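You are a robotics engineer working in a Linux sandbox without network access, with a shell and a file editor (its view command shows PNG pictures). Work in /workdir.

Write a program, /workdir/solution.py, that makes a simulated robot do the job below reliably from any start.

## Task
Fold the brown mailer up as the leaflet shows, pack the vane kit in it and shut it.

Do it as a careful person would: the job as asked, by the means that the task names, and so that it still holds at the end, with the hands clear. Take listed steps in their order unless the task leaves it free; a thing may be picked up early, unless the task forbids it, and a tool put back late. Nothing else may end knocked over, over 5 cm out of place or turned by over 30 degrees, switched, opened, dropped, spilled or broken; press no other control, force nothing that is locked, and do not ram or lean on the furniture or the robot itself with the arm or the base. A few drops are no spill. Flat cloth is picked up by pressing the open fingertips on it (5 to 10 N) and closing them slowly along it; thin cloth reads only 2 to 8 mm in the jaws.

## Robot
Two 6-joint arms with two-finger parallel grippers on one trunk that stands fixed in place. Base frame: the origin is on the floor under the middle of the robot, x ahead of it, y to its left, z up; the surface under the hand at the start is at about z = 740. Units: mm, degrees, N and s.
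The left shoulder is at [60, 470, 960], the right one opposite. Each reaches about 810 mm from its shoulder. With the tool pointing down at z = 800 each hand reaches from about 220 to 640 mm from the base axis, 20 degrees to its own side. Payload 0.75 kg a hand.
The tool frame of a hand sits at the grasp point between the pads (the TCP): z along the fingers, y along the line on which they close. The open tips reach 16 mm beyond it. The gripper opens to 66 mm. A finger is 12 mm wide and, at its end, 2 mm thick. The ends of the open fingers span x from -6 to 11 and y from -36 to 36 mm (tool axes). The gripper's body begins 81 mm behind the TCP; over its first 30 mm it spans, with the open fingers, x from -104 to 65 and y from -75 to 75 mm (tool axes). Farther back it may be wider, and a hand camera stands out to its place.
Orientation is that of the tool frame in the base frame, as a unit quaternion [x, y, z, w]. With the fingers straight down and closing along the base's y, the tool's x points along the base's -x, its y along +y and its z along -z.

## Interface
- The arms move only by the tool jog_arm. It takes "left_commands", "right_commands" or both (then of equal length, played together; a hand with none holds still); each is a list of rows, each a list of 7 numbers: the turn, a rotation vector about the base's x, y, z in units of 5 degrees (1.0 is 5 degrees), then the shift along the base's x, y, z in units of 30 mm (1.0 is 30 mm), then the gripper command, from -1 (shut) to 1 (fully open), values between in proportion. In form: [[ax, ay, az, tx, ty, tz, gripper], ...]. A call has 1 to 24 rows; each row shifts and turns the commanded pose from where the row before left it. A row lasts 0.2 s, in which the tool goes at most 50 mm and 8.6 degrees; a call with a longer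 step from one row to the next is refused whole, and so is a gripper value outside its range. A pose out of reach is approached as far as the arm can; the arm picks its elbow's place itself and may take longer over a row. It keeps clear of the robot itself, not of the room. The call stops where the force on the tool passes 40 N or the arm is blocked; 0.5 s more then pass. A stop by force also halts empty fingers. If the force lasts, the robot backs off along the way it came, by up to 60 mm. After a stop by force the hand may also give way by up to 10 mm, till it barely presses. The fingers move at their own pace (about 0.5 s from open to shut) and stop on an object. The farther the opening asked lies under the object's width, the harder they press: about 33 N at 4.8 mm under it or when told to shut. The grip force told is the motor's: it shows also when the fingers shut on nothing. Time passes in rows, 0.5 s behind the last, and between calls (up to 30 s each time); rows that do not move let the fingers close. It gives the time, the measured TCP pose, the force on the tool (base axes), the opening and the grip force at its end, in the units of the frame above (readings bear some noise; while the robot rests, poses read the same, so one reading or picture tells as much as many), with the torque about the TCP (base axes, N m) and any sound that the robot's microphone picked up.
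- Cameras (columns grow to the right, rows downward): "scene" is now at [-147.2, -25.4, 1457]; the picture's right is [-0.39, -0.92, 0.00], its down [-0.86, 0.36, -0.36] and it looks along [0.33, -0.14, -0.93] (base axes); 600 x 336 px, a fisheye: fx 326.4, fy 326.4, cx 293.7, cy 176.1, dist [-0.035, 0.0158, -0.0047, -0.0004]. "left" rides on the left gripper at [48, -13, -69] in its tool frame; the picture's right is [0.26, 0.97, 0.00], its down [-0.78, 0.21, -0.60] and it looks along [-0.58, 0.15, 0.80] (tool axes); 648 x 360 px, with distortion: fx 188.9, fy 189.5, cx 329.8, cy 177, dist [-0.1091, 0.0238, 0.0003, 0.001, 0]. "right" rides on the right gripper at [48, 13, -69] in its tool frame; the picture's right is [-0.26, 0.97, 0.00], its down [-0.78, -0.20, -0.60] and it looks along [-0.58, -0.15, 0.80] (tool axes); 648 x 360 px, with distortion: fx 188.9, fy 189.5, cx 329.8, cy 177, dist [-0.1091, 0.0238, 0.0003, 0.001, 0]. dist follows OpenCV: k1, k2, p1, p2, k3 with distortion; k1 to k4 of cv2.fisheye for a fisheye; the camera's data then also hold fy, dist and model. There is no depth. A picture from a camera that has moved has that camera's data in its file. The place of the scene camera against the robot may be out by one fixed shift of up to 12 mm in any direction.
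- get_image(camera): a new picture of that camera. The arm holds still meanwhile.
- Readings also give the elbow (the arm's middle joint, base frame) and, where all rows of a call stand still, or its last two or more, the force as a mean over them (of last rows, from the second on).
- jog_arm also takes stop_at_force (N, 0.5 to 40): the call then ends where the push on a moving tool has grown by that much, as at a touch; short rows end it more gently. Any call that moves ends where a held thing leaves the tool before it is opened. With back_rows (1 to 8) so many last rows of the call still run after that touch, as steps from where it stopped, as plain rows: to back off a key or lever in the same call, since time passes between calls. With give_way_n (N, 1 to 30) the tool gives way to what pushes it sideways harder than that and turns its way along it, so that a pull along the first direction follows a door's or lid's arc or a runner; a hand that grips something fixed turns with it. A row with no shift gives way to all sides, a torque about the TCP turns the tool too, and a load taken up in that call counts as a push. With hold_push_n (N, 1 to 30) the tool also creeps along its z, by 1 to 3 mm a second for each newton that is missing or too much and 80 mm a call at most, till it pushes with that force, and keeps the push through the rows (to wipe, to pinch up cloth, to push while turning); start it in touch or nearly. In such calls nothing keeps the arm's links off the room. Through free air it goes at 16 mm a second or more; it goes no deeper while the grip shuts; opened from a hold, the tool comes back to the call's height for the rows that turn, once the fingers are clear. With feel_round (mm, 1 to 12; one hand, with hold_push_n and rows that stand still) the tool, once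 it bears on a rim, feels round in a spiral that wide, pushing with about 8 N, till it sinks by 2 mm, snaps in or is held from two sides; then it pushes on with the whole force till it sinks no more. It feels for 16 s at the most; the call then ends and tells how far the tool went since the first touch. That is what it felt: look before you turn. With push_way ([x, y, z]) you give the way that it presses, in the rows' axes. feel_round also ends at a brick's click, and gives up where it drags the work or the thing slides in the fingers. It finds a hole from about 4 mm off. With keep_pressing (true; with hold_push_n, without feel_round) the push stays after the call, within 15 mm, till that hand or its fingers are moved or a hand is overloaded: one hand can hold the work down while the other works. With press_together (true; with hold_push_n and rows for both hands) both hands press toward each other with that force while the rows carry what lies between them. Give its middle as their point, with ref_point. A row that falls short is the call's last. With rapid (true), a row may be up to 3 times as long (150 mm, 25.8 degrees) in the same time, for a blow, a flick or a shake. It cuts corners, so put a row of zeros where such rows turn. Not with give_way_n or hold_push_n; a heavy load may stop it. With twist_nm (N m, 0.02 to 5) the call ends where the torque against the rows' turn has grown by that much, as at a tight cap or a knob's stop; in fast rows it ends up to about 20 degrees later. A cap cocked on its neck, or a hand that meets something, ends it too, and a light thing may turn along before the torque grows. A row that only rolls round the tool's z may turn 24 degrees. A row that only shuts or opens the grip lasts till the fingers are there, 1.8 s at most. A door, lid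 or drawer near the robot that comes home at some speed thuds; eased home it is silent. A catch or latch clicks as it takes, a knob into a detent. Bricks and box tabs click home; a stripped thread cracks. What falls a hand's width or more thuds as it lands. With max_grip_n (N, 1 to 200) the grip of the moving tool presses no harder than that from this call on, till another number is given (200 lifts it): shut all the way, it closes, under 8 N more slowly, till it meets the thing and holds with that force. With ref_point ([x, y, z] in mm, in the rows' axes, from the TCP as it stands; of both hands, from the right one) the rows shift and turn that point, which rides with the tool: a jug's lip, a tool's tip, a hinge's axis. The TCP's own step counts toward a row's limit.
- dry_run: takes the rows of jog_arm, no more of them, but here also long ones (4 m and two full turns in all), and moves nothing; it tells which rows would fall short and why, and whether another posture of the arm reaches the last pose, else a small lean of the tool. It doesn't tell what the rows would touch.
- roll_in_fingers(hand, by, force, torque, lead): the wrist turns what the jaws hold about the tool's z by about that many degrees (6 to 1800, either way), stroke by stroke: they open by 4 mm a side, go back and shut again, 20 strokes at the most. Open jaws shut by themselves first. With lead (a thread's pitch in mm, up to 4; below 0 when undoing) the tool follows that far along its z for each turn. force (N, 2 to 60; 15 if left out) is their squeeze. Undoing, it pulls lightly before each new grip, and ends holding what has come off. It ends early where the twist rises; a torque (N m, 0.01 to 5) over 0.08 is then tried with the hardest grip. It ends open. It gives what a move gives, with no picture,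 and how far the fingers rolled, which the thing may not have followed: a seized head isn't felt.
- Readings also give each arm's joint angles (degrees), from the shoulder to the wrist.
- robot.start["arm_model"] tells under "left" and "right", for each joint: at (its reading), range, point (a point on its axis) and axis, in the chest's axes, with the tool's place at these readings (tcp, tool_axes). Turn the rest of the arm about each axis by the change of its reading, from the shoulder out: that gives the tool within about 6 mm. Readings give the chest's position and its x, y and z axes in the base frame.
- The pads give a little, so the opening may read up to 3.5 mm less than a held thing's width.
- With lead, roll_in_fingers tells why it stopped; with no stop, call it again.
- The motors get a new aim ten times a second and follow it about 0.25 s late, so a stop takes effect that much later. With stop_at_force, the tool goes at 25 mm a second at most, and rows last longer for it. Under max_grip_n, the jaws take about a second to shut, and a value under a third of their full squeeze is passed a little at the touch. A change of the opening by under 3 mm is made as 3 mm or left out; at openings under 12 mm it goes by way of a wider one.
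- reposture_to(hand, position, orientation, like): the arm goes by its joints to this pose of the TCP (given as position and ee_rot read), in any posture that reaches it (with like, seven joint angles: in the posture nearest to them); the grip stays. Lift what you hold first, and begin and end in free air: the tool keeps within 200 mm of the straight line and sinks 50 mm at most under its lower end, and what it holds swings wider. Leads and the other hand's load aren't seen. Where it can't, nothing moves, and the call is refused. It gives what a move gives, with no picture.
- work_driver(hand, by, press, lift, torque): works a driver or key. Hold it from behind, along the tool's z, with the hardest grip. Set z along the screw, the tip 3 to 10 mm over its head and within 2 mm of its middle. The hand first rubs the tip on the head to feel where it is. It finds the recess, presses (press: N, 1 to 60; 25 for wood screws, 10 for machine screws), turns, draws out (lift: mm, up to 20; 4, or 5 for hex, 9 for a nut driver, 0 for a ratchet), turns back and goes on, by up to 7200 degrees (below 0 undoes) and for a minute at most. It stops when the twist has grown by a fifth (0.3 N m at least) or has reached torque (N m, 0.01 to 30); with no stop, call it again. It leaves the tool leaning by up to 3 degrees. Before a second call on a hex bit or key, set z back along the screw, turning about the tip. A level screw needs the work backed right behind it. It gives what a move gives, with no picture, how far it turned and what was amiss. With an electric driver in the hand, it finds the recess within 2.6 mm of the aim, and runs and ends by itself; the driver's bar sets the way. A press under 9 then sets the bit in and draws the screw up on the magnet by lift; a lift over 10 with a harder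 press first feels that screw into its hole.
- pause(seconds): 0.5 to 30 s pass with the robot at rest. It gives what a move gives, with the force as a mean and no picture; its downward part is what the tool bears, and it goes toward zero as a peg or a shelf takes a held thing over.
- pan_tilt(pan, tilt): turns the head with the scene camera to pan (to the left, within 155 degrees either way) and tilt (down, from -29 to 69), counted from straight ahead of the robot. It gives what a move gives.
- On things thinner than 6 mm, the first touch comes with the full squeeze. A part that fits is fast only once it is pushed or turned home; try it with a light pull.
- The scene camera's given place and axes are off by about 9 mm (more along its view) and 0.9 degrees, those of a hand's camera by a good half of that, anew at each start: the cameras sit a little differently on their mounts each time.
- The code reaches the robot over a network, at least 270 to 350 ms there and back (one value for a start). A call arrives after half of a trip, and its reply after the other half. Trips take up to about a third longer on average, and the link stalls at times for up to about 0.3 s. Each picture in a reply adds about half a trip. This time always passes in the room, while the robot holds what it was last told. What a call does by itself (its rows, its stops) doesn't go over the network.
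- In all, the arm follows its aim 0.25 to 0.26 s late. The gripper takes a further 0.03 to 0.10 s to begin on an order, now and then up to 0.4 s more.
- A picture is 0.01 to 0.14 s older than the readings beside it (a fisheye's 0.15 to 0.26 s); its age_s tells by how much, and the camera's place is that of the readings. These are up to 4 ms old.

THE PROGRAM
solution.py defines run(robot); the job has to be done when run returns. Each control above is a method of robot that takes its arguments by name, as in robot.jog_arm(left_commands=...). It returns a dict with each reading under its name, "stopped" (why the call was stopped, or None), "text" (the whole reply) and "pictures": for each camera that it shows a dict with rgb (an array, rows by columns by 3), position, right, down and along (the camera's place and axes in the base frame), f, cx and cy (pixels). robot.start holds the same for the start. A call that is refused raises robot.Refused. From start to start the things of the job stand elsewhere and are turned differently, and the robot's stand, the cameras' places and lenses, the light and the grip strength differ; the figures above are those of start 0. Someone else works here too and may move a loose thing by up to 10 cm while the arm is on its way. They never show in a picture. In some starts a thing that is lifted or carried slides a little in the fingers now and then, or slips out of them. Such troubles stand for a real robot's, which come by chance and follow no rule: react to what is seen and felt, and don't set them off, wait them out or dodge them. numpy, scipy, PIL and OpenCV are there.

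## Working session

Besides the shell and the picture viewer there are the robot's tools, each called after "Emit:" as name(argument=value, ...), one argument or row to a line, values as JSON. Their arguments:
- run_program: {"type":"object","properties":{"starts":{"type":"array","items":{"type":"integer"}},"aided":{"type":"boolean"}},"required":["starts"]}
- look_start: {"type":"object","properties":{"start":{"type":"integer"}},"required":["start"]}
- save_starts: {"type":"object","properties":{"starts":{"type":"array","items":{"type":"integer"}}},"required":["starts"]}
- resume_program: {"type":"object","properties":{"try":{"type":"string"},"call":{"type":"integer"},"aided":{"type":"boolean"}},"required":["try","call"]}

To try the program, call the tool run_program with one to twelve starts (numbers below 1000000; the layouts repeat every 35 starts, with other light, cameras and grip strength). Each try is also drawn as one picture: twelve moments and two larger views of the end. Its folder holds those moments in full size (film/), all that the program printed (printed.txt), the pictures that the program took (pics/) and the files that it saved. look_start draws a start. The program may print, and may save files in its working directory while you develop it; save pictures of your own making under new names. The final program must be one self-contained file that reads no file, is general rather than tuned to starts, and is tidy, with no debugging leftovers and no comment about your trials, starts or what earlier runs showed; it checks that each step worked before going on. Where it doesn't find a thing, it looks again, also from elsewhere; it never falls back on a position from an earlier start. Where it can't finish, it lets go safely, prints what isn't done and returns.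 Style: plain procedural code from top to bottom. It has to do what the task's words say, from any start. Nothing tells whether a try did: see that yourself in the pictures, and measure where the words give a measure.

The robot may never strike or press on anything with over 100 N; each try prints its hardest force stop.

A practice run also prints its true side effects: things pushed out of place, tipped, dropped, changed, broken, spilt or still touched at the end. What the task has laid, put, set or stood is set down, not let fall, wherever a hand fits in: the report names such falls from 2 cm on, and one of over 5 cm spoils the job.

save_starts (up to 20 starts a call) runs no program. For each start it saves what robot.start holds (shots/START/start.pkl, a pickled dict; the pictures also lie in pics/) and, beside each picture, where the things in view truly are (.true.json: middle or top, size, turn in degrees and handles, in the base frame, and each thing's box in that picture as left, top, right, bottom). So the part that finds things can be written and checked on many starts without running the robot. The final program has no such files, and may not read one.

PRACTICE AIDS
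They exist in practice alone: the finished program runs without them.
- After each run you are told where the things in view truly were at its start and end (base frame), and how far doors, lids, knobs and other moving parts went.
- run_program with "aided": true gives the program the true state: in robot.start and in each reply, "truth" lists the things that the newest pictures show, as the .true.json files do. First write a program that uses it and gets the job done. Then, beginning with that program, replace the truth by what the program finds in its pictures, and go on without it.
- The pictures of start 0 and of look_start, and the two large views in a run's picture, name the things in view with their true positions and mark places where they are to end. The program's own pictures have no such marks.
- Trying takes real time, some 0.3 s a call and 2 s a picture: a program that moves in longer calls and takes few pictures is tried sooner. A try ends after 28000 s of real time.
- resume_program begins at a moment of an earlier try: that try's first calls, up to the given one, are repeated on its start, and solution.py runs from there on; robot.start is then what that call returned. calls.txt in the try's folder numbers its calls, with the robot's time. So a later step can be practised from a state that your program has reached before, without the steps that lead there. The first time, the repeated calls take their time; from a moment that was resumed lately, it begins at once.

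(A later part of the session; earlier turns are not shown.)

```bash
cd /workdir && cat src/a_kin.py src/c_move.py src/z_dev.py
```

```text
from collections import namedtuple

import numpy as np
import cv2
from scipy.ndimage import map_coordinates
from scipy.optimize import least_squares
from scipy.spatial.transform import Rotation

# ---------------------------------------------------------------- geometry

TABLE = 740.0
HANDS = ('left', 'right')
SIDE = {'left': 1.0, 'right': -1.0}
OTHER = {'left': 'right', 'right': 'left'}
SENSE = {'left': np.array([-1, 1, 1, -1, 1, -1]), 'right': np.ones(6)}
UPPER_ARM, ELBOW_OFFSET, FOREARM, WRIST_TO_TCP = 300.0, 59.55, 300.0, 199.8
FLANGE = np.array([[0, 0, 1.0], [0, 1, 0], [-1, 0, 0]])
TIP = np.array([3.0, 0.0, 16.0])


def rx(a):
    c, s = np.cos(np.radians(a)), np.sin(np.radians(a))
    return np.array([[1, 0, 0], [0, c, -s], [0, s, c]])


def ry(a):
    c, s = np.cos(np.radians(a)), np.sin(np.radians(a))
    return np.array([[c, 0, s], [0, 1, 0], [-s, 0, c]])


def rz(a):
    c, s = np.cos(np.radians(a)), np.sin(np.radians(a))
    return np.array([[c, -s, 0], [s, c, 0], [0, 0, 1]])


def rotvec(R):
    return Rotation.from_matrix(R).as_rotvec(degrees=True)


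def rotmat(v):
    return cv2.Rodrigues(np.radians(np.asarray(v, float)))[0]


def unit(v):
    v = np.asarray(v, float)
    return v / np.linalg.norm(v)


def wrap(a, span=360.0):
    return (a + span / 2) % span - span / 2


def shoulder(hand):
    return np.array([60.0, 470.0 * SIDE[hand], 960.0])


def forward(hand, q):
    """TCP place and axes for the six joint angles."""
    R = rz(q[0]) @ ry(q[1])
    p = shoulder(hand) + R @ [ELBOW_OFFSET, 0, UPPER_ARM]
    R = R @ ry(q[2] - 90)
    p = p + R @ [FOREARM, 0, 0]
    R = R @ rx(q[3]) @ ry(q[4])
    return p + R @ [WRIST_TO_TCP, 0, 0], R @ rx(q[5]) @ FLANGE


def inverse(hand, p, R, near=None):
    """Joint angles for a TCP pose, elbow up, with the wrist bent forward or else as near as may be to given angles."""
    w = p - WRIST_TO_TCP * R[:, 2] - shoulder(hand)
    flat, far = np.hypot(w[0], w[1]), np.linalg.norm(w)
    upper = np.hypot(UPPER_ARM, ELBOW_OFFSET)
    skew = np.arctan2(ELBOW_OFFSET, UPPER_ARM)
    at_shoulder = np.arccos(np.clip((upper**2 + far**2 - FOREARM**2) / (2 * upper * far), -1, 1))
    at_elbow = np.arccos(np.clip((upper**2 + FOREARM**2 - far**2) / (2 * upper * FOREARM), -1, 1))
    arm = np.degrees([np.arctan2(w[1], w[0]), np.pi / 2 - np.arctan2(w[2], flat) - at_shoulder - skew,
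                      np.pi - at_elbow + skew])
    M = (rz(arm[0]) @ ry(arm[1] + arm[2] - 90)).T @ R @ FLANGE.T
    wrist = np.degrees([np.arctan2(M[1, 0], -M[2, 0]), np.arccos(np.clip(M[0, 0], -1, 1)),
                        np.arctan2(M[0, 1], M[0, 2])])
    if near is not None:
        turns = [wrap(w - near[3:]) for w in (wrist, wrist * [1, -1, 1] + [180, 0, 180])]
        wrist = near[3:] + min(turns, key=np.linalg.norm)
    return np.r_[arm, wrist]


# ---------------------------------------------------------------- the mailer
# Its own axes: x to the right along the front wall, y toward the lid, z up, origin under the base's middle.

CARD = 2.7


def mailer_panels():
    """name -> (parent, point on the crease, axis of the crease, outline of the flat panel)"""
    def mirrored(half):
        return half + [(-x, y) for x, y in half[::-1]]

    panels = {
        'base': (None, (0, 0), (1, 0), mirrored([(88.3, -52.5), (88.3, 52.5)])),
        'front': ('base', (0, -52.5), (-1, 0),
                  mirrored([(4, -95.5), (9, -100), (11, -105.4), (84.9, -105.4), (84.9, -52.5)])),
        'back': ('base', (0, 52.5), (1, 0), mirrored([(84.9, 52.5), (84.9, 105.4)])),
        'lid': ('back', (0, 105.4), (1, 0), mirrored([(77.1, 105.4), (77.1, 207)])),
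        'tuck': ('lid', (0, 207), (1, 0), mirrored([(72, 207), (72, 233), (70.2, 241.3), (64.3, 249.3), (54.3, 253.5)])),
    }
    ear = [(84.9, 55.5), (129.5, 55.5), (132.4, 58.3), (132.4, 88), (107, 102.3), (84.9, 103.3)]
    right = {
        'outer': ('base', 88.3, [(88.3, -54), (141.3, -54), (141.3, 54), (88.3, 54)]),
        'top': ('outer', 141.3, [(141.3, -50), (148.2, -49.8), (148.2, 49.8), (141.3, 50)]),
        'inner': ('top', 148.2, [(148.2, -49.8), (198.6, -46.6), (198.6, -36.5), (200.3, -35.5), (200.3, -20), (198.6, -19),
                                 (198.6, 19), (200.3, 20), (200.3, 35.5), (198.6, 36.5), (198.6, 46.6), (148.2, 49.8)]),
        'front ear': ('front', 84.9, [(x, -y) for x, y in ear[::-1]]),
        'back ear': ('back', 84.9, ear),
        'wing': ('lid', 77.1, [(77.1, 107.5), (83, 108.8), (95.3, 116.5), (106.6, 128.4), (120.2, 150.3), (120.2, 185.2),
                               (77.1, 200.5)]),
    }
    for side, s in (('left', -1), ('right', 1)):
        for name, (parent, x, outline) in right.items():
            parent = f'{side} {parent}' if parent in right else parent
            panels[f'{side} {name}'] = (parent, (s * x, 0), (0, -s), [(s * u, v) for u, v in outline[::s]])
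    return panels


PANELS = mailer_panels()
CREASES = list(PANELS)[1:]


def panel_frames(angles, lying='base'):
    """name -> (R, t) that take a point of the flat blank to its folded place, with one panel lying where it was."""
    frames = {'base': (np.eye(3), np.zeros(3))}
    for name, angle in zip(CREASES, angles):
        parent, point, axis, _ = PANELS[name]
        pivot = np.array([*point, CARD / 2])
        turn = rotmat(np.array([*axis, 0.0]) * angle)
        R, t = frames[parent]
        frames[name] = (R @ turn, R @ (pivot - turn @ pivot) + t)
    level, place = frames[lying]
    return {name: (level.T @ R, level.T @ (t - place)) for name, (R, t) in frames.items()}


def outline_samples(step=4.0):
    """Points along every panel's rim: panel number, flat place, outward direction, and whether it is clear of corners."""
    rows = []
    for k, (_, _, _, outline) in enumerate(PANELS.values()):
        corners = np.array(outline, float)
        for a, b in zip(corners, np.roll(corners, -1, 0)):
            length = np.linalg.norm(b - a)
            n = int(np.ceil(length / step))
            for i in range(n):
                rows.append([k, *(a + (b - a) * i / n), (b[1] - a[1]) / length, (a[0] - b[0]) / length, i > 0])
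    rows = np.array(rows)
    return rows[:, 0].astype(int), rows[:, 1:3], rows[:, 3:5], rows[:, 5] > 0


RIM_PANEL, RIM_PLACE, RIM_OUT, RIM_PLAIN = outline_samples()

# ---------------------------------------------------------------- moving
# A pose tells where the middle between the fingertips truly is, in the base frame, with the tool's axes, the grip
# and the force to push with. Each joint is sent ahead of its goal by its friction, in the way that it turns.

STIFFNESS = np.array([2.3, 3.0, 4.5, 1.0, 1.8, 0.7])
UP = np.array([0.0, 0.0, 1.0])
OPENING = 66.0

Pose = namedtuple('Pose', 'place axes grip push', defaults=(None, np.zeros(3)))


class Trouble(Exception):
    pass


def axes(heading, tilt=0.0, roll=0.0, lean=0.0):
    """Tool axes: the fingers point tilt degrees off straight down toward heading, and lean degrees to the left of it.
    With no roll they close across the heading and the camera looks along it."""
    return rz(heading) @ rx(lean) @ ry(-tilt) @ rz(roll) @ np.diag([-1.0, 1, -1])


def pose_of(hand, q):
    p, R = forward(hand, q + S['x'][JOINTS[hand]])
    return Pose(p + R @ TIP, R)


def tip_pose(hand):
    return pose_of(hand, joints(hand))


def goal_pose(hand):
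    return pose_of(hand, S['goal'][hand])._replace(grip=S['grip'][hand], push=S['push'][hand])


def joints_for(hand, pose, near=None):
    return inverse(hand, pose.place - pose.axes @ TIP, pose.axes, near) - S['x'][JOINTS[hand]]


def between(a, b, t):
    return Pose(a.place + (b.place - a.place) * t, rotmat(rotvec(b.axes @ a.axes.T) * t) @ a.axes)


def shifted(pose, by):
    return pose._replace(place=pose.place + by)


def levers(hand, q):
    """How far the fingertips go, in mm, for a degree of each joint."""
    return np.array([pose_of(hand, q + 0.01 * e).place - pose_of(hand, q).place for e in np.eye(6)]) / 0.01


def bend_for(hand, q, force):
    """How far each joint has to be sent past its place for the fingertips to push with this force."""
    return np.degrees(levers(hand, q)) / 1000 @ force / STIFFNESS if np.any(force) else np.zeros(6)


def go(robot, left=None, right=None, step=25.0, rest=0, **options):
    """Takes one hand or both through their poses, in step with each other, by at most step mm a row."""
    paths = {h: [goal_pose(h)] + list(p) for h, p in zip(HANDS, (left, right)) if p}
    length = max(len(p) for p in paths.values())
    commands = {h: [] for h in paths}
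    for i in range(1, length):
        legs = {h: (p[min(i, len(p)) - 1], p[min(i, len(p) - 1)]) for h, p in paths.items()}
        count = max(max(np.linalg.norm(b.place - a.place) / step, np.linalg.norm(b.push - a.push) / 5,
                        np.linalg.norm(rotvec(b.axes @ a.axes.T)) / min(7.5, 0.7 * step)) for a, b in legs.values())
        count = max(1, int(np.ceil(count - 0.05)))
        shares = np.arange(1, count + 1) / count
        if i == length - 1 and step > 12:
            shares = np.r_[shares[:-1], 1 - 0.3 / count, 1]
        grips = dict(S['grip'])
        for t in shares:
            moves = {}
            for h, (a, b) in legs.items():
                q = joints_for(h, between(a, b, t), S['goal'][h])
                S['lead'][h] = np.clip(S['lead'][h] + (q - S['goal'][h]) / 0.12, -1, 1)
                S['goal'][h], S['push'][h] = q, a.push + (b.push - a.push) * t
                if b.grip is not None:
                    S['grip'][h] = grips[h] + (b.grip - grips[h]) * t
                S['sent'][h] = q - (S['trail'][h] * turning(h)).sum(0) + bend_for(h, q, S['push'][h])
                aim = forward(h, S['sent'][h])
                moves[h] = np.r_[rotvec(aim[1] @ S['aim'][h][1].T) / 5, (aim[0] - S['aim'][h][0]) / 30]
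                S['aim'][h] = aim
            parts = max(int(max(np.linalg.norm(m[:3]) / 1.7, np.linalg.norm(m[3:]) / 1.65)) + 1 for m in moves.values())
            for h in paths:
                commands[h] += [[*(moves[h] / parts).tolist(), float(S['grip'][h])]] * parts
    for h in paths:
        commands[h] += [[0.0] * 6 + [float(S['grip'][h])]] * rest
    total = len(next(iter(commands.values())))
    size = int(np.ceil(total / np.ceil(total / 24)))
    for i in range(0, total, size):
        S['reply'] = robot.jog_arm(**{h + '_commands': c[i:i + size] for h, c in commands.items()}, **options)
        fault = S['reply']['stopped'] or next((line for line in S['reply']['text'].splitlines() if 'out of reach' in line), None)
        if fault:
            for h in paths:
                rest_where_it_is(h)
            raise Trouble(str(fault))
    for h in paths:
        if step > 12 and not np.any(S['push'][h]):
            learn_friction(h, 0.4)


def rest_where_it_is(hand):
    S['aim'][hand] = reading(hand)
    S['goal'][hand] = S['sent'][hand] = joints(hand)
    S['lead'][hand], S['push'][hand] = np.zeros(6), np.zeros(3)


def turning(hand):
    """For each joint, how far it has last turned backward and forward, as shares of one."""
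    return (1 + np.outer([-1, 1], S['lead'][hand])) / 2


def learn_friction(hand, gain):
    """After a move through free air, what each joint trails its command by tells its friction and sag."""
    news = np.clip(joints(hand) - S['sent'][hand] - S['trail'][hand], -1.2, 1.2)
    S['trail'][hand] = S['trail'][hand] + gain * news * (turning(hand) > 0.95)


def move(robot, hand, poses, **options):
    go(robot, **{hand: poses}, **options)


def settle(robot, hand, within=2.2, tries=2):
    """Works off what a hand in free air is away from its goal by."""
    goal = goal_pose(hand)
    for _ in range(tries):
        if np.linalg.norm(tip_pose(hand).place - goal.place) < within:
            return
        learn_friction(hand, 1.0)
        S['goal'][hand] = joints(hand)
        move(robot, hand, [goal], step=5)


def insist(robot, hand, way=None, tries=3, within=1.5, most=25.0):
    """Changes the push of a hand that bears on something till it is at its goal, along one way or altogether."""
    for _ in range(tries):
        goal, q = goal_pose(hand), S['goal'][hand]
        short = goal.place - tip_pose(hand).place
        give = np.array([levers(hand, q).T @ bend_for(hand, q, e) for e in np.eye(3)])
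        short = short if way is None else way * (way @ short)
        if np.linalg.norm(short) < within:
            return
        push = goal.push + 0.9 * (np.linalg.solve(give, short) if way is None else short / (way @ give @ way))
        move(robot, hand, [goal._replace(push=push * min(1, most / np.linalg.norm(push)))], step=5)


def posture_for(hand, poses, wrist=0):
    """Joint angles at the first pose, with the wrist bent the way that leaves its joints room through all of them."""
    choices = []
    for flip in [wrist] if wrist else (1, -1):
        q = joints_for(hand, poses[0])
        way = [np.r_[q[:3], wrap(q[3:] * [1, flip, 1] + np.array([90, 0, 90]) * (1 - flip))]]
        for a, b in zip(poses, poses[1:]):
            for t in (0.25, 0.5, 0.75, 1):
                way.append(joints_for(hand, between(a, b, t), way[-1]))
        room = ([175, 115, 175] - np.abs(np.array(way)[:, 3:] - [0, 10, 0])).min()
        choices.append((min(room, 10), way[0][4] * S['goal'][hand][4] > 0, flip, way[0]))
    return max(choices)[-1]


def reposture(robot, hand, q):
    p, R = forward(hand, q)
    try:
        S['reply'] = robot.reposture_to(hand=hand, position=p.tolist(), orientation=Rotation.from_matrix(R).as_quat().tolist(),
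                                        like=np.insert(q * SENSE[hand], 2, 0).tolist())
    except robot.Refused as refusal:
        raise Trouble(str(refusal))
    rest_where_it_is(hand)
    if S['reply']['stopped']:
        raise Trouble(S['reply']['stopped'])
    S['aim'][hand], S['goal'][hand], S['sent'][hand] = (p, R), q, q


def home(hand):
    return Pose(np.array([330.0, 310.0 * SIDE[hand], TABLE + 230]), axes(-30 * SIDE[hand]), 1.0)


def swing(hand, pose, end):
    """A way to a pose along which the joints turn evenly, so that none of them meets its end."""
    start, first = S['goal'][hand], goal_pose(hand)
    count = int(max(np.abs(end - start).max() / 7.0, np.linalg.norm(pose.place - first.place) / 35)) + 1
    way = [pose_of(hand, start + (end - start) * t)._replace(place=first.place + (pose.place - first.place) * t)
           for t in np.arange(1, count) / count]
    return [p._replace(grip=pose.grip) for p in way] + [pose]


def travel(robot, then=(), wrist=0, **poses):
    """Takes hands through free air to these poses, ready for the ones that follow.
    A wrist that has to bend the other way does so out at the side."""
    ways = {}
    for hand, pose in poses.items():
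        end = posture_for(hand, [pose, *then], wrist)
        if end[4] * S['goal'][hand][4] < 0:
            aside = joints_for(hand, home(hand))[:3]
            if np.abs(S['goal'][hand][:3] - aside).max() > 5:
                there = np.r_[aside, S['goal'][hand][3:]]
                move(robot, hand, swing(hand, pose_of(hand, there), there), step=40)
            reposture(robot, hand, np.r_[aside, end[3:]])
        ways[hand] = swing(hand, pose, end)
    go(robot, **ways, step=40)


def backed(pose, by):
    """The pose drawn back along its fingers."""
    return shifted(pose, -by * pose.axes[:, 2])


def at(x, y, z, heading=0.0, tilt=0.0, roll=0.0, lean=0.0, grip=None, push=(0, 0, 0), finger=(0, 0, 0)):
    """A pose in the mailer's axes. With finger, the point meant lies that far along the jaws toward the given side."""
    origin, turn = mailer_pose()
    R = axes(heading, tilt, roll, lean)
    offset = R[:, 1] * np.sign(R[:, 1] @ finger) * np.linalg.norm(finger)
    return Pose(origin + turn @ ([x, y, z] - offset), turn @ R, grip, turn @ push)



import pickle, copy, glob
class Log:
    def __init__(s,robot):
        s.r=robot; s.start=robot.start; s.Refused=robot.Refused; s.log=[('start',{},s.strip(robot.start))]; s.tag=''; s.n=0; s.truth={}; s.note(robot.start)
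    def note(s,r):
        if 'truth' in r: s.truth=s.truth|{t['name'].replace('brown mailer ','').replace('wall top','top').replace(' wall','').replace('lid wing','wing').replace(' flap',''):t for t in r['truth']}
    def strip(s,r):
        d={k:v for k,v in r.items() if k!='pictures'}
        d['pictures']={c:{k:(v if k!='rgb' else cv2.imencode('.png',v[:,:,::-1])[1]) for k,v in p.items()} for c,p in r.get('pictures',{}).items()}
        return d
    def __getattr__(s,n):
        def f(**k):
            st=copy.deepcopy({a:b for a,b in S.items() if a!='reply'})
            if s.log: s.log[-1][2]['after']=st
            r=getattr(s.r,n)(**k); d=s.strip(r); d['tag']=s.tag; s.n+=1; d['n']=s.n; d['S']=st; s.log.append((n,k,d)); s.note(r); return r
        return f
    def save(s):
        s.log[-1][2]['after']=copy.deepcopy({a:b for a,b in S.items() if a!='reply'})
        pickle.dump(s.log,open('log.pkl','wb'))
np.set_printoptions(precision=1,suppress=True,linewidth=170)
def resume(robot,run,call):
    L=pickle.load(open(sorted(glob.glob(f'/workdir/runs/{run:03d}_*' if isinstance(run,int) else '/workdir/runs/'+run))[-1]+'/log.pkl','rb'))
    i=[j for j,e in enumerate(L) if e[2].get('n')==call][0]
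    S['lying']='base'; S.update(L[i][2]['after']); S.update({k:v for k,v in L[i][2]['S'].items() if k in ('aim','goal','lead','grip','push','sent')}); S['reply']=[e[2] for e in L[:i+1] if 'left_position' in e[2]][-1]
    robot.log=[e for e in L[:i+1]]; robot.n=call
    for e in robot.log: e[2]['pictures']={}
def local(hand):
    o,R=mailer_pose(); return R.T@(tip_pose(hand)[0]-o)
def say(robot,msg='',names=(),hand=None):
    T=robot.truth; m=T.get('brown mailer')
    s=f'[{robot.n}] {msg} '+' '.join(f"{n}={T[n]['now']:.0f}" for n in names if n in T)
    if m: s+=" M%.0f,%.0f,%.0f,%.0f"%(*m['centre'][:2],m['yaw'],m['tilt'])
    if hand: s+=f" tip{local(hand)} lag{mailer_pose()[1].T@(tip_pose(hand)[0]-goal_pose(hand)[0])} F{S['reply'][hand+'_ft_force']}"
    print(s)
def run(robot):
    robot=Log(robot)
    try: main(robot)
    except Trouble as e: print('TROUBLE',e)
    finally: robot.save()
def cheat(robot):
    for n in CREASES:
        if n in robot.truth: expect(n,robot.truth[n]['now'],1.0)
```

```bash
cd /workdir && cat src/b_see.py src/d_prep.py
```

```text
# ---------------------------------------------------------------- what is known
# One vector holds every estimate, with one covariance: each arm's joint errors, the scene camera's error,
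# the mailer's place and turn, its crease angles, and the passing error of the camera in use.

JOINTS = {'left': slice(0, 6), 'right': slice(6, 12)}
HEAD, PLACE, ANGLES, JITTER = slice(12, 18), slice(18, 21), slice(21, 37), slice(37, 43)
CAMERA_AXES = np.array([[0.2558, -0.7764, -0.576], [0.9667, 0.2058, 0.1519], [0.0006, -0.5957, 0.8032]])

S = {}


def start_state(robot):
    spread = np.r_[[0.7, 1.0, 1.0, 2.5, 2.5, 2.5] * 2, [6, 6, 9, 0.7, 0.7, 0.7], [20, 20, 5], [0.05] * 16, [1] * 6]
    S.update(x=np.zeros(43), P=np.diag(spread**2), kit=None, reply=robot.start, white={}, mount={}, aim={}, goal={}, lead={},
             push={}, grip={}, trail={}, sent={}, lying='base')
    for hand in HANDS:
        flip = np.diag([1, SIDE[hand], 1])
        S['mount'][hand] = (flip @ [47.5, -13.0, -69.6], flip @ CAMERA_AXES @ np.diag([SIDE[hand], 1, 1]))
        S['grip'][hand] = 1.0
        S['trail'][hand] = np.array([[0.25, 1.8, 0.6, 0.35, 0.35, 0.4], [-0.25, -0.4, -0.3, -0.35, -0.35, -0.4]])
        reposture(robot, hand, joints(hand))


def reading(hand):
    reply = S['reply']
    return np.array(reply[hand + '_position'], float), Rotation.from_quat(reply[hand + '_ee_rot']).as_matrix()


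def joints(hand):
    return inverse(hand, *reading(hand), np.delete(S['reply'][hand + '_joint angles'], 2) * SENSE[hand])


def mailer_pose(x=None):
    px, py, turn = (S['x'] if x is None else x)[PLACE]
    return np.array([px, py, TABLE]), rz(turn)


def angle(name):
    return S['x'][ANGLES][CREASES.index(name)]


def forget(index, spread):
    """Cuts estimates loose from the others and gives them a new spread."""
    for i, s in zip(index, np.broadcast_to(spread, len(index))):
        S['P'][i, :] = S['P'][:, i] = 0
        S['P'][i, i] = s * s


def expect(name, value, spread):
    i = ANGLES.start + CREASES.index(name)
    S['x'][i] = value
    forget([i], spread)


def may_have_moved(mm, degrees):
    S['P'][PLACE, PLACE] += np.diag([mm * mm, mm * mm, degrees * degrees])


# ---------------------------------------------------------------- cameras

def project(pic, pts):
    """Pixels of points that are given in the camera's own axes."""
    z = np.maximum(pts[..., 2], 1.0)
    x, y = pts[..., 0] / z, pts[..., 1] / z
    k, r2 = pic['dist'], x * x + y * y
    if pic['model'] == 'fisheye':
        r = np.sqrt(r2) + 1e-9
        t = np.arctan(r)
        s = t * (1 + k[0] * t**2 + k[1] * t**4 + k[2] * t**6 + k[3] * t**8) / r
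        u, v = x * s, y * s
    else:
        near = np.minimum(r2, 6.0)
        s = 1 + k[0] * near + k[1] * near**2
        u = x * s + 2 * k[2] * x * y + k[3] * (r2 + 2 * x * x)
        v = y * s + k[2] * (r2 + 2 * y * y) + 2 * k[3] * x * y
    return np.stack([pic['f'] * u + pic['cx'], pic['fy'] * v + pic['cy']], -1)


def take(robot, camera):
    pic = dict(robot.get_image(camera=camera)['pictures'][camera], name=camera)
    if camera in HANDS:
        pic['joints'] = joints(camera)
    rgb = cv2.GaussianBlur(pic['rgb'].astype(np.float32), (0, 0), 0.7)
    red, blue, light = rgb[..., 0], rgb[..., 2], rgb.max(2)
    plain = (light > 0.7 * np.percentile(light, 90)) & (np.abs(red - blue) < 0.25 * light)
    if camera not in S['white']:
        S['white'][camera] = np.median(rgb[plain], 0)
    rgb = rgb / S['white'][camera]
    pic.update(light=rgb.max(2), brown=rgb[..., 0] - rgb[..., 2], blue=rgb[..., 2] - rgb[..., :2].max(2))
    return pic


def camera_pose(pic, x=None):
    x = S['x'] if x is None else x
    if pic['name'] == 'scene':
        R = np.column_stack([pic['right'], pic['down'], pic['along']]) @ rotmat(x[HEAD][3:])
        p = pic['position'] + R @ x[HEAD][:3]
    else:
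        hand = pic['name']
        p, R = forward(hand, pic['joints'] + x[JOINTS[hand]])
        p, R = p + R @ S['mount'][hand][0], R @ S['mount'][hand][1]
    return p + x[JITTER][:3], rotmat(x[JITTER][3:]) @ R


def pixels(pic, points, x=None):
    p, R = camera_pose(pic, x)
    return project(pic, (points - p) @ R)


def sample(image, uv, outside=0.0):
    return map_coordinates(image, [uv[..., 1], uv[..., 0]], order=1, cval=outside)


def finger_edges():
    """Points on the outline of the open fingertips in the tool's axes, each with the way its edge runs."""
    points, runs = [], []
    for s in (-1, 1):
        a, b = np.array([-1.8, 33 * s, 16]), np.array([8.4, 33.15 * s, 16])
        from_a, from_b = np.array([-0.32, 0.08 * s, -1]), np.array([0.2, 0.43 * s, -1])
        for t in np.arange(2, 26, 1.5):
            points += [a + from_a * t, b + from_b * t]
            runs += [-from_a * s, from_b * s]
        for t in np.arange(0.2, 0.81, 0.075):
            points.append(a + (b - a) * t)
            runs.append(unit(b - a) * s)
    return np.array(points), np.array(runs)


def find_mount(pic):
    """Finds where the camera sits on the hand from the open fingertips in its picture."""
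    hand = pic['name']
    place, axes = S['mount'][hand]
    points, runs = finger_edges()

    def seen(shift):
        return project(pic, (points - place - shift[..., None, :]) @ axes)

    run = project(pic, (points + 0.1 * runs - place) @ axes) - seen(np.zeros(3))
    out = np.c_[run[:, 1], -run[:, 0]] / np.linalg.norm(run, axis=1)[:, None]
    dark = np.minimum(pic['light'], 0.6)
    best = np.zeros(3)
    for step, count, gap, blur in ((1.5, 10, 2.5, 1.5), (0.5, 4, 1.2, 0.7), (0.15, 4, 0.8, 0.4)):
        span = np.arange(-count, count + 1) * step
        shifts = best + np.stack(np.meshgrid(span, span, span), -1).reshape(-1, 3)
        uv, image = seen(shifts), cv2.GaussianBlur(dark if step > 0.2 else pic['light'], (0, 0), blur)
        score = (sample(image, uv + gap * out) - sample(image, uv - gap * out)).mean(1)
        best = shifts[score.argmax()]
    uv = seen(best)
    contrast = sample(dark, uv + 2.5 * out) - sample(dark, uv - 2.5 * out)
    if np.mean(contrast > 0.1) < 0.75:
        return False
    S['mount'][hand] = (place + best, axes)
    return True


# ---------------------------------------------------------------- following the mailer in pictures

def folded(x, panel, flat):
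    """Base-frame places of points of the flat blank."""
    frames = panel_frames(x[ANGLES], S['lying']).values()
    R, t = np.array([f[0] for f in frames]), np.array([f[1] for f in frames])
    origin, axes = mailer_pose(x)
    return (np.einsum('nij,nj->ni', R[panel], flat) + t[panel]) @ axes.T + origin


def silhouette(pic, x):
    """The mailer's expected outline: the rim points on it, their pixels, the outward directions, and its mask."""
    faces = [np.c_[RIM_PLACE, np.full(len(RIM_PLACE), z)] for z in (0.0, CARD)]
    under, over = [pixels(pic, folded(x, RIM_PANEL, f), x) for f in faces]
    along = pixels(pic, folded(x, RIM_PANEL, faces[1] + np.c_[-RIM_OUT[:, 1], RIM_OUT[:, 0], 0 * RIM_PANEL]), x) - over
    stretch = np.linalg.norm(along, axis=1) + 1e-9
    out = np.c_[along[:, 1], -along[:, 0]] / stretch[:, None]
    mask = np.zeros(pic['light'].shape, np.uint8)
    for k in range(len(PANELS)):
        rims = [np.round(np.clip(uv[RIM_PANEL == k], -3000, 3000) * 8).astype(np.int32) for uv in (under, over)]
        for rim in rims + [(rims[0] + rims[1]) // 2]:
            cv2.fillPoly(mask, [rim], 1, shift=3)
    mask = mask.astype(np.float32)
    found = []
    for way in (out, -out):
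        upper = ((over - under) * way).sum(1) > 0
        uv = np.where(upper[:, None], over, under)
        free = sum(sample(mask, uv + d * way, 1.0) for d in (2.0, 3.5, 5.0)) < 0.3
        keep = np.flatnonzero(free & (sample(mask, uv - 2 * way) > 0.7) & RIM_PLAIN & (stretch > 0.12))
        found.append((RIM_PANEL[keep], np.where(upper[:, None], faces[1], faces[0])[keep], uv[keep], way[keep]))
    return [np.concatenate(part) for part in zip(*found)] + [mask]


def card_edges(pic, uv, out, reach):
    """How far along each outward direction the card gives way to the table, and whether such an edge was found."""
    steps = np.arange(-np.ceil(reach.max()) - 3, np.ceil(reach.max()) + 3.1, 0.5)
    line = uv[:, None] + steps[:, None] * out[:, None]
    brown, light = sample(pic['brown'], line), sample(pic['light'], line)
    fall = brown[:, 4:-8] - brown[:, 8:-4]
    inside, outside = brown[:, :-12], brown[:, 12:]
    good = (inside > 0.22 * light[:, :-12]) & (inside > 0.09) & (outside < 0.17 * light[:, 12:]) & (light[:, 12:] > 0.45)
    steps = steps[6:-6]
    score = fall * good * (np.abs(steps) <= reach[:, None]) * (1 - 0.4 * (steps / reach[:, None])**2)
    rows, best = np.arange(len(uv))[:, None], score.argmax(1)[:, None]
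    around = np.clip(best + np.arange(-3, 4), 0, len(steps) - 1)
    weight = np.maximum(fall[rows, around] - 0.4 * fall[rows, best], 0) + 1e-9
    return (weight * steps[around]).sum(1) / weight.sum(1), score.max(1) > 0.03


def track(pic, rounds=9):
    """Brings the estimates into line with the mailer's outline in a picture. Gives the share of it that fits."""
    S['x'][JITTER] = 0
    forget(range(JITTER.start, JITTER.stop), [0.6] * 3 + [0.2] * 3)
    if pic['name'] in HANDS:
        S['P'][JOINTS[pic['name']], JOINTS[pic['name']]] += np.eye(6) * 0.07**2
    prior, x = S['x'], S['x'].copy()
    known = np.linalg.inv(S['P'])
    P = S['P']
    active = np.r_[HEAD if pic['name'] == 'scene' else JOINTS[pic['name']], PLACE, ANGLES, JITTER]
    for i in range(rounds):
        panel, flat, uv, out, _ = silhouette(pic, x)
        if len(uv) < 10:
            return 0.0
        J = np.zeros((len(uv), len(x)))
        for j in active:
            nudged = x.copy()
            nudged[j] += 0.02
            J[:, j] = ((pixels(pic, folded(nudged, panel, flat), nudged) - uv) * out).sum(1) / 0.02
        doubt = np.sqrt(np.einsum('ni,ij,nj->n', J, S['P'], J)) * 0.62**i
        miss, found = card_edges(pic, uv, out, np.clip(2.5 + 2.5 * doubt, 2.5, 40))
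        step = np.zeros(len(x))
        for _ in range(4):
            weight = found / (1 + ((miss - J @ step) / (0.7 + doubt))**2) / (1.5 + doubt)**2
            P = np.linalg.inv(known + J.T @ (weight[:, None] * J))
            step = P @ (J.T @ (weight * miss) + known @ (prior - x))
        x = x + step
    visible = (sample(pic['light'], uv + 3 * out) > 0.45) & (sample(pic['light'], uv - 3 * out) > 0.3)
    fits = found & (np.abs(miss) < 1.5)
    share = (fits & visible).sum() / (visible.sum() + 10.0)
    if share > 0.4:
        S.update(x=x, P=P)
    return share


def from_above(pic, height, xs, ys):
    """Pixels of a level grid, for looking at the picture as a map."""
    X, Y = np.meshgrid(xs, ys, indexing='ij')
    return pixels(pic, np.stack([X, Y, np.full_like(X, height)], -1))


def find_mailer(pic):
    """Searches the whole table for the mailer's shape as it is folded now. Gives the share of it that is seen."""
    cell = 5.0
    xs, ys = np.arange(-200, 1000, cell), np.arange(-700, 800, cell)
    uv = from_above(pic, TABLE, xs, ys)
    brown, light = sample(pic['brown'], uv), sample(pic['light'], uv)
    vote = (np.where(brown > 0.22 * light, 1, -1) * (light > 0.4)).astype(np.float32)
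    eye, x = camera_pose(pic)[0], S['x'].copy()
    best = (-1.0,)
    for turn in np.arange(-180, 180, 3.0):
        x[PLACE.stop - 1] = turn
        rim = folded(x, RIM_PANEL, np.c_[RIM_PLACE, np.zeros(len(RIM_PLACE))]) - eye
        cast = (eye + rim * (TABLE - eye[2]) / rim[:, 2:])[:, :2] - x[PLACE][:2]
        shape = np.zeros((121, 121), np.uint8)
        for k in range(len(PANELS)):
            cv2.fillPoly(shape, [np.round((cast[RIM_PANEL == k, ::-1] / cell + 60) * 8).astype(np.int32)], 1, shift=3)
        template = 2.0 * shape - cv2.dilate(shape, np.ones((7, 7)))
        score = cv2.matchTemplate(vote, template.astype(np.float32), cv2.TM_CCORR) / np.abs(template).sum()
        i, j = np.unravel_index(score.argmax(), score.shape)
        best = max(best, (score[i, j], xs[i + 60], ys[j + 60], turn))
    if best[0] > 0.35:
        S['x'][PLACE] = best[1:]
        forget(range(PLACE.start, PLACE.stop), [15, 15, 3])
    return best[0]


KIT = np.array([86.0, 48.0, 26.0])


def find_kit(pic, floor=TABLE):
    """Place and turn of the blue box with the white label, or None."""
    blue = ((pic['blue'] > 0.1) & (pic['blue'] > 0.2 * pic['light'])).astype(np.uint8)
    count, labels = cv2.connectedComponents(cv2.dilate(blue, np.ones((5, 5))))
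    xs, ys = np.arange(50, 750, 8.0), np.arange(-550, 550, 8.0)
    grid = from_above(pic, floor + KIT[2] / 2, xs, ys)
    corners = np.array([[x, y, z] for x in (-0.5, 0.5) for y in (-0.5, 0.5) for z in (0, 1)]) * KIT
    ways = np.array([rz(a)[:2, 0] for a in range(0, 360, 12)]).T
    best = (0.04, None)
    for k in range(1, count):
        blob = np.argwhere((labels == k) & (blue > 0))[:, ::-1]
        if len(blob) < 50:
            continue
        inside = cv2.fillConvexPoly(np.zeros_like(blue), cv2.convexHull(blob.astype(np.int32)), 1)
        gap = np.linalg.norm(grid - blob.mean(0), axis=2)
        if not 0.15 < blue[inside > 0].mean() < 0.85 or gap.min() > 12:
            continue
        i, j = np.unravel_index(gap.argmin(), gap.shape)
        extent = (blob @ ways).max(0)

        def miss(kit):
            short = (pixels(pic, corners @ rz(kit[2]).T + [kit[0], kit[1], floor]) @ ways).max(0) - extent
            return short - 0.75 * short.mean()

        for turn in (0, 60, 120):
            fit = least_squares(miss, [xs[i], ys[j], turn], loss='soft_l1')
            error = np.sqrt(np.mean(fit.fun**2) / inside.sum())
            if error < best[0]:
                best = (error, fit.x)
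    return best[1]
# ---------------------------------------------------------------- looking, pressing, sliding

FIRST_PLACE = np.array([352.0, 0.0, -145.0])
SECOND_PLACE = np.array([327.0, -10.0, -113.0])
WORK_PLACE = np.array([378.0, 0.0, -90.0])
KIT_PLACE = np.array([470.0, -330.0])
VIEWS = ((370, 170, 190, 50, 0, 0, 1), (280, 150, 120, 60, 10, -50, 1), (400, 160, 100, 90, 30, 80, 1),
         (330, 140, 90, 110, 45, 0, -1), (420, 150, 110, 100, 25, -20, -1))


def go_home(robot, *hands):
    """Lifts the hands straight up out of the work, then takes them aside."""
    hands = hands or HANDS
    rise = {h: goal_pose(h)._replace(push=np.zeros(3)) for h in hands}
    go(robot, **{h: [p, shifted(p, UP * np.clip(TABLE + 130 - p.place[2], 0, 110))] for h, p in rise.items()}, step=30)
    travel(robot, **{h: home(h) for h in hands})


def survey(robot):
    """Finds the mailer with the head's camera, wherever it has got to."""
    for pan, tilt in ((0, 50), (20, 55), (-20, 55), (0, 50)):
        if S.get('head') != (pan, tilt):
            S['reply'], S['head'] = robot.pan_tilt(pan=pan, tilt=tilt), (pan, tilt)
        pic = take(robot, 'scene')
        may_have_moved(8, 3)
        if track(pic) > 0.65 or (find_mailer(pic) > 0.35 and track(pic) > 0.55):
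            return pic
    raise Trouble('the mailer is not to be seen')


def calibrate(robot):
    """Looks at the mailer from several postures, which tells each arm's errors."""
    for x, y, z, heading, tilt, roll, wrist in VIEWS:
        travel(robot, wrist=wrist,
               **{h: Pose(np.array([x, y * s, TABLE + z]), axes(-heading * s, tilt, roll * s), 1.0) for h, s in SIDE.items()})
        for hand in HANDS:
            pic = take(robot, hand)
            if hand not in S.setdefault('mounted', set()) and find_mount(pic):
                S['mounted'].add(hand)
            track(pic)


def press(robot, force, **poses):
    """Lowers hands from just above these poses until they bear on what is there with this force."""
    go(robot, **{h: [shifted(p, 10 * UP)] for h, p in poses.items()})
    free = {h: S['reply'][h + '_ft_force'][2] for h in poses}
    go(robot, **{h: [p, p._replace(push=-0.4 * force * UP)] for h, p in poses.items()}, step=5)
    for _ in range(3):
        short = {h: force - S['reply'][h + '_ft_force'][2] for h in poses}
        if max(np.abs(list(short.values()))) < 4:
            return
        go(robot, **{h: [p._replace(push=S['push'][h] - 0.7 * short[h] * UP)] for h, p in poses.items()}, step=5)


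def fingertip(hand, place):
    """Shut fingers on a place, leaning toward their shoulder as far as the reach needs."""
    way = place - shoulder(hand)
    tilt = np.clip((np.hypot(*way[:2]) - 480) / 4.5, 5, 45)
    return Pose(place, axes(np.degrees(np.arctan2(way[1], way[0])), tilt), -1.0)


def slide(robot, **ways):
    """Presses fingertips on the first places of their ways and draws what lies under them along."""
    ways = {h: [fingertip(h, p) for p in way] for h, way in ways.items()}
    press(robot, 15, **{h: way[0] for h, way in ways.items()})
    go(robot, **{h: [p._replace(push=S['push'][h] + 4 * unit(p.place - before.place)) for before, p in zip(way, way[1:])]
                 for h, way in ways.items()}, step=12)
    ends = {h: way[-1]._replace(place=tip_pose(h).place) for h, way in ways.items()}
    go(robot, **{h: [p, shifted(p, 30 * UP)] for h, p in ends.items()}, step=12)


def look_for_kit(robot):
    """Finds the kit on the table, with the head's camera or else with a hand's."""
    views = [None, ('right', 330, -150), ('right', 480, -200), ('right', 300, -330), ('left', 380, 130)]
    for view in views:
        if view:
            hand, x, y = view
            travel(robot, **{hand: Pose(np.array([x, y, TABLE + 240.0]), axes(-60 * SIDE[hand]), 1.0)})
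        kit = find_kit(take(robot, view[0] if view else 'scene'))
        if kit is not None:
            return kit
    raise Trouble('the vane kit is not to be seen')


def clear_table(robot):
    """Slides the kit aside, out of the way of the blank and the hands."""
    for _ in range(5):
        kit = look_for_kit(robot)
        if np.linalg.norm(kit[:2] - KIT_PLACE) < 40:
            return
        above = fingertip('right', np.r_[kit[:2], TABLE + 90])
        travel(robot, right=above._replace(grip=1.0))
        near = find_kit(take(robot, 'right'))
        if near is not None and np.linalg.norm(near[:2] - kit[:2]) < 45:
            move(robot, 'right', [fingertip('right', np.r_[near[:2], TABLE + 60])])
            way = np.linspace(near[:2], KIT_PLACE, 6)
            slide(robot, right=[np.r_[p, TABLE + KIT[2] + 2] for p in way])
        go_home(robot, 'right')
    raise Trouble('the vane kit could not be moved aside')


def stroke(start, end):
    """The ways of one or two fingertips that take the blank from one place and turn to another, or None."""
    spots = [(s * x, y) for s in (-1, 1) for x, y in ((172, 0), (115, 0), (55, -78), (45, 155), (55, 78), (0, 0))]
    ways = [np.array([np.r_[p[:2], TABLE + CARD + 1] + rz(p[2]) @ [*spot, 0] for p in np.linspace(start, end, 7)])
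            for spot in spots]
    far = {h: [np.hypot(*(w - shoulder(h))[:, :2].T).max() if w[:, 0].min() > 255 else 1e3 for w in ways] for h in HANDS}
    if abs(end[2] - start[2]) < 0.1:
        hand = min(HANDS, key=lambda h: far[h][-1])
        return {hand: ways[-1 if far[hand][-1] < 560 else np.argmin(far[hand])]}
    pairs = [((a - b)[:, 1].min(), i, j) for i, a in enumerate(ways) for j, b in enumerate(ways)
             if far['left'][i] < 600 and far['right'][j] < 600]
    apart, i, j = max(pairs, default=(0, 0, 0))
    return {'left': ways[i], 'right': ways[j]} if apart > 150 else None


def square_up(robot, place):
    """Slides and turns the blank to where both hands reach all its panels."""
    for _ in range(10):
        survey(robot)
        start = S['x'][PLACE].copy()
        off = np.r_[place[:2] - start[:2], wrap(place[2] - start[2])]
        say(robot, f'off {off}')
        if np.hypot(*off[:2]) < 10 and abs(off[2]) < 4:
            return
        turn = np.clip(off[2], -50, 50) if abs(off[2]) > 2.5 and np.hypot(*off[:2]) < 130 else 0
        end = start + [*off[:2], turn]
        ways = stroke(start, end) or stroke(start, start + [*off[:2], 0])
        travel(robot, **{h: fingertip(h, way[0] + 60 * UP) for h, way in ways.items()})
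        slide(robot, **ways)
        S['x'][PLACE] = end if len(ways) == 2 else start + [*off[:2], 0]
        may_have_moved(10, 4)
        go_home(robot, *ways)
    raise Trouble('the blank could not be brought square')
```

Emit:
resume_program(
  try="050_start9",
  call=130,
  aided=true,
)

```text
start 9: the program ran to its end; ended at 562 s after 150 calls; force stops 0; side effects: none; picture: runs/055_start9/film.png
truly, at the start (base frame, mm): brown mailer middle [349.0, 27.0, 741.0], turned -67.0 degrees; vane kit middle [481.0, -197.0, 753.0], turned -141.0 degrees; brown mailer inside top [352.0, 29.0, 743.0], turned -67.0 degrees; brown mailer right front ear middle [319.0, -102.0, 741.0], turned to -0.0 degrees (shut 90.0, open 0.0); brown mailer left outer wall middle [304.0, 133.0, 741.0], turned to -0.0 degrees (shut 90.0, open 0.0); brown mailer left wall top middle [292.0, 160.0, 741.0], turned to 0.0 degrees (shut 90.0, open 0.0); brown mailer left back ear middle [378.0, 156.0, 741.0], turned to 0.0 degrees (shut 90.0, open 0.0); brown mailer left inner wall middle [281.0, 187.0, 741.0], turned to 0.0 degrees (shut 90.0, open 0.0); brown mailer right wall top middle [405.0, -106.0, 741.0], turned to 0.0 degrees (shut 90.0, open 0.0); brown mailer right inner wall middle [416.0, -133.0, 741.0], turned to 0.0 degrees (shut 90.0, open 0.0); brown mailer right outer wall middle [393.0, -79.0, 741.0], turned to -0.0 degrees (shut 90.0, open 0.0); brown mailer left front ear middle [235.0, 96.0, 741.0], turned to -0.0 degrees (shut 90.0, open 0.0); brown mailer back wall middle [422.0, 58.0, 741.0], turned to -0.0 degrees (shut 90.0, open 0.0); brown mailer front wall middle [276.0, -4.0, 741.0], turned to 0.0 degrees (shut 90.0, open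 0.0); brown mailer left lid wing middle [456.0, 177.0, 741.0], turned to 0.0 degrees (shut 90.0, open 0.0); brown mailer right back ear middle [462.0, -42.0, 741.0], turned to 0.0 degrees (shut 90.0, open 0.0)
truly, at the end (base frame, mm): brown mailer middle [384.0, -7.0, 741.0], turned -91.0 degrees; vane kit middle [476.0, -335.0, 753.0], turned -155.0 degrees; brown mailer inside top [388.0, -7.0, 743.0], turned -91.0 degrees; brown mailer right lid wing middle [444.0, -105.0, 846.0], turned to -0.8 degrees (shut 90.0, open 0.0); brown mailer right inner wall middle [381.0, -182.0, 742.0], turned to 0.1 degrees (shut 90.0, open 0.0); brown mailer left lid wing middle [447.0, 88.0, 846.0], turned to -0.8 degrees (shut 90.0, open 0.0); brown mailer left inner wall middle [387.0, 167.0, 742.0], turned to 0.1 degrees (shut 90.0, open 0.0); brown mailer right wall top middle [381.0, -152.0, 742.0], turned to -0.1 degrees (shut 90.0, open 0.0); brown mailer left wall top middle [387.0, 137.0, 742.0], turned to -0.2 degrees (shut 90.0, open 0.0); brown mailer right front ear middle [351.0, -91.0, 768.0], turned to 90.7 degrees (shut 90.0, open 0.0); brown mailer right outer wall middle [382.0, -122.0, 742.0], turned to 0.1 degrees (shut 90.0, open 0.0); brown mailer right back ear middle [414.0, -92.0, 769.0], turned to 91.0 degrees (shut 90.0, open 0.0); brown mailer left front ear middle [354.0, 75.0, 768.0], turned to 96.7 degrees (shut 90.0, open 0.0); brown mailer left outer wall middle [386.0, 108.0, 742.0], turned to 0.1 degrees (shut 90.0, open 0.0); brown mailer tuck flap middle [451.0, -9.0, 919.0], turned to 0.1 degrees (shut 90.0, open 0.0); brown mailer left back ear middle [418.0, 74.0, 769.0], turned to 97.1 degrees (shut 90.0, open 0.0)
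truly, parts that move: brown mailer right front ear turns from 90 (shut) to 0 (open) degrees: -0 at the start, -24 to 172 on the way, 90.7 at the end; brown mailer left outer wall turns from 90 (shut) to 0 (open) degrees: -0 at the start, -0 to 0.8 on the way, 0.1 at the end; brown mailer left wall top turns from 90 (shut) to 0 (open) degrees: 0 at the start, -0.2 to 0 on the way, -0.2 at the end; brown mailer left back ear turns from 90 (shut) to 0 (open) degrees: 0 at the start, -23.3 to 172 on the way, 97.1 at the end; brown mailer left inner wall turns from 90 (shut) to 0 (open) degrees: 0 at the start, 0 to 0.2 on the way, 0.1 at the end; brown mailer right wall top turns from 90 (shut) to 0 (open) degrees: 0 at the start, -0.1 to 0 on the way, -0.1 at the end; brown mailer right inner wall turns from 90 (shut) to 0 (open) degrees: 0 at the start, 0 to 0.1 on the way, 0.1 at the end; brown mailer right outer wall turns from 90 (shut) to 0 (open) degrees: -0 at the start, -0 to 2.5 on the way, 0.1 at the end
4.   22.7] lag[1.1 1.5 0.7] F[-1.8, -3.4, 1.8]
[240] 24.1 front=91 right front ear=138 M379,-3,-90,0 tip[ 73.  -48.2  24.7] lag[ 1.8  0.3 -0.3] F[-1.9, -3.6, 0.9]
[241] 3.8 front=91 right front ear=172 M381,-1,-89,0 tip[ 71.1 -48.4  24.9] lag[ 4.8  2.9 -0.1] F[-2.8, -12.4, 9.3]
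[241] pinched 3.8 front=91 right front ear=172 M381,-1,-89,0 tip[ 71.1 -48.4  24.9] lag[ 4.8  2.9 -0.1] F[-2.8, -12.4, 9.3]
[243] done front=91 right front ear=91 M381,-2,-89,0 tip[130.7 -45.7  63.9] lag[ 0.4 -0.2 -0.5] F[2.2, 2.7, -3.6]
[249] [383.   -1.6 -89.7] 87 83 -10 -10 91 91 front=87 back=83 left front ear=-10 left back ear=-10 right front ear=91 right back ear=91 M381,-2,-89,0
0.9298245614035088 [383.1  -2.8 -90. ] 86.72969823502567
[254] hold 1.8 front=90 M380,-4,-89,0 tip[ 36.6 -54.   29.1] lag[ 0.6 -1.5 -0.2] F[-1.3, 0.7, 8.5]
0.867816091954023 [382.5  -3.9 -90.2] 83.02654240336925 -9.910126432785113
[258] 39.5 back=84 left back ear=28 M380,-4,-89,0 tip[-114.3   58.5    9.1] lag[-2.3 -0.3 -4.9] F[6.2, -2.0, -4.0]
[259] 39.9 back=84 left back ear=91 M380,-4,-89,0 tip[-90.1  45.4  17.3] lag[-2.2 -0.1 -4.7] F[3.8, -1.3, -3.7]
[260] 24.1 back=80 left back ear=125 M381,-5,-90,0 tip[-74.6  49.3  24.1] lag[-3.5  0.7 -0.9] F[-4.0, 4.8, 2.6]
[261] 3.5 back=90 left back ear=172 M382,-6,-90,0 tip[-72.2  54.8  24.5] lag[-5.9  3.4 -0.5] F[-4.2, 9.2, 4.0]
[262] pinched 3.5 back=90 left back ear=172 M382,-6,-91,0 tip[-71.8  55.3  24.3] lag[-5.5  3.9 -0.7] F[-2.4, 8.7, 3.0]
[264] done back=85 left back ear=97 M382,-6,-91,0 tip[-137.2   45.    52.2] lag[-0.1 -0.5 -4.2] F[3.8, -2.3, -2.7]
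0.8024691358024691 [384.1  -4.4 -90.4] 90.04879628434092 -9.07034596251481
[268] 39.5 front=91 left front ear=29 M382,-6,-90,0 tip[-118.5  -61.3   14. ] lag[ 0.3 -1.2 -0. ] F[-3.9, 1.6, 3.7]
[269] 39.5 front=91 left front ear=91 M382,-6,-90,0 tip[-90.4 -45.6  21.1] lag[-2.5 -0.1 -0.9] F[-2.9, 3.7, 1.9]
[270] 23.8 front=91 left front ear=139 M382,-6,-90,0 tip[-74.3 -47.8  23.4] lag[-3.2  0.8 -1.6] F[-1.2, 4.2, 2.6]
[271] 3.5 front=91 left front ear=172 M384,-7,-91,0 tip[-72.4 -47.6  23.5] lag[-6.1  3.8 -1.5] F[-1.9, 10.4, 5.0]
[272] pinched 3.5 front=91 left front ear=172 M384,-8,-91,0 tip[-72.3 -47.4  23.5] lag[-6.   3.9 -1.5] F[-1.3, 9.9, 5.6]
[274] done front=91 left front ear=97 M384,-7,-91,0 tip[-130.3  -45.3   63. ] lag[ 0.   0.2 -1.5] F[2.5, -2.8, -2.8]
[280] [385.6  -6.3 -91.7] 88 85 97 97 91 91 front=88 back=85 left front ear=97 left back ear=97 right front ear=91 right back ear=91 M384,-7,-91,0
```

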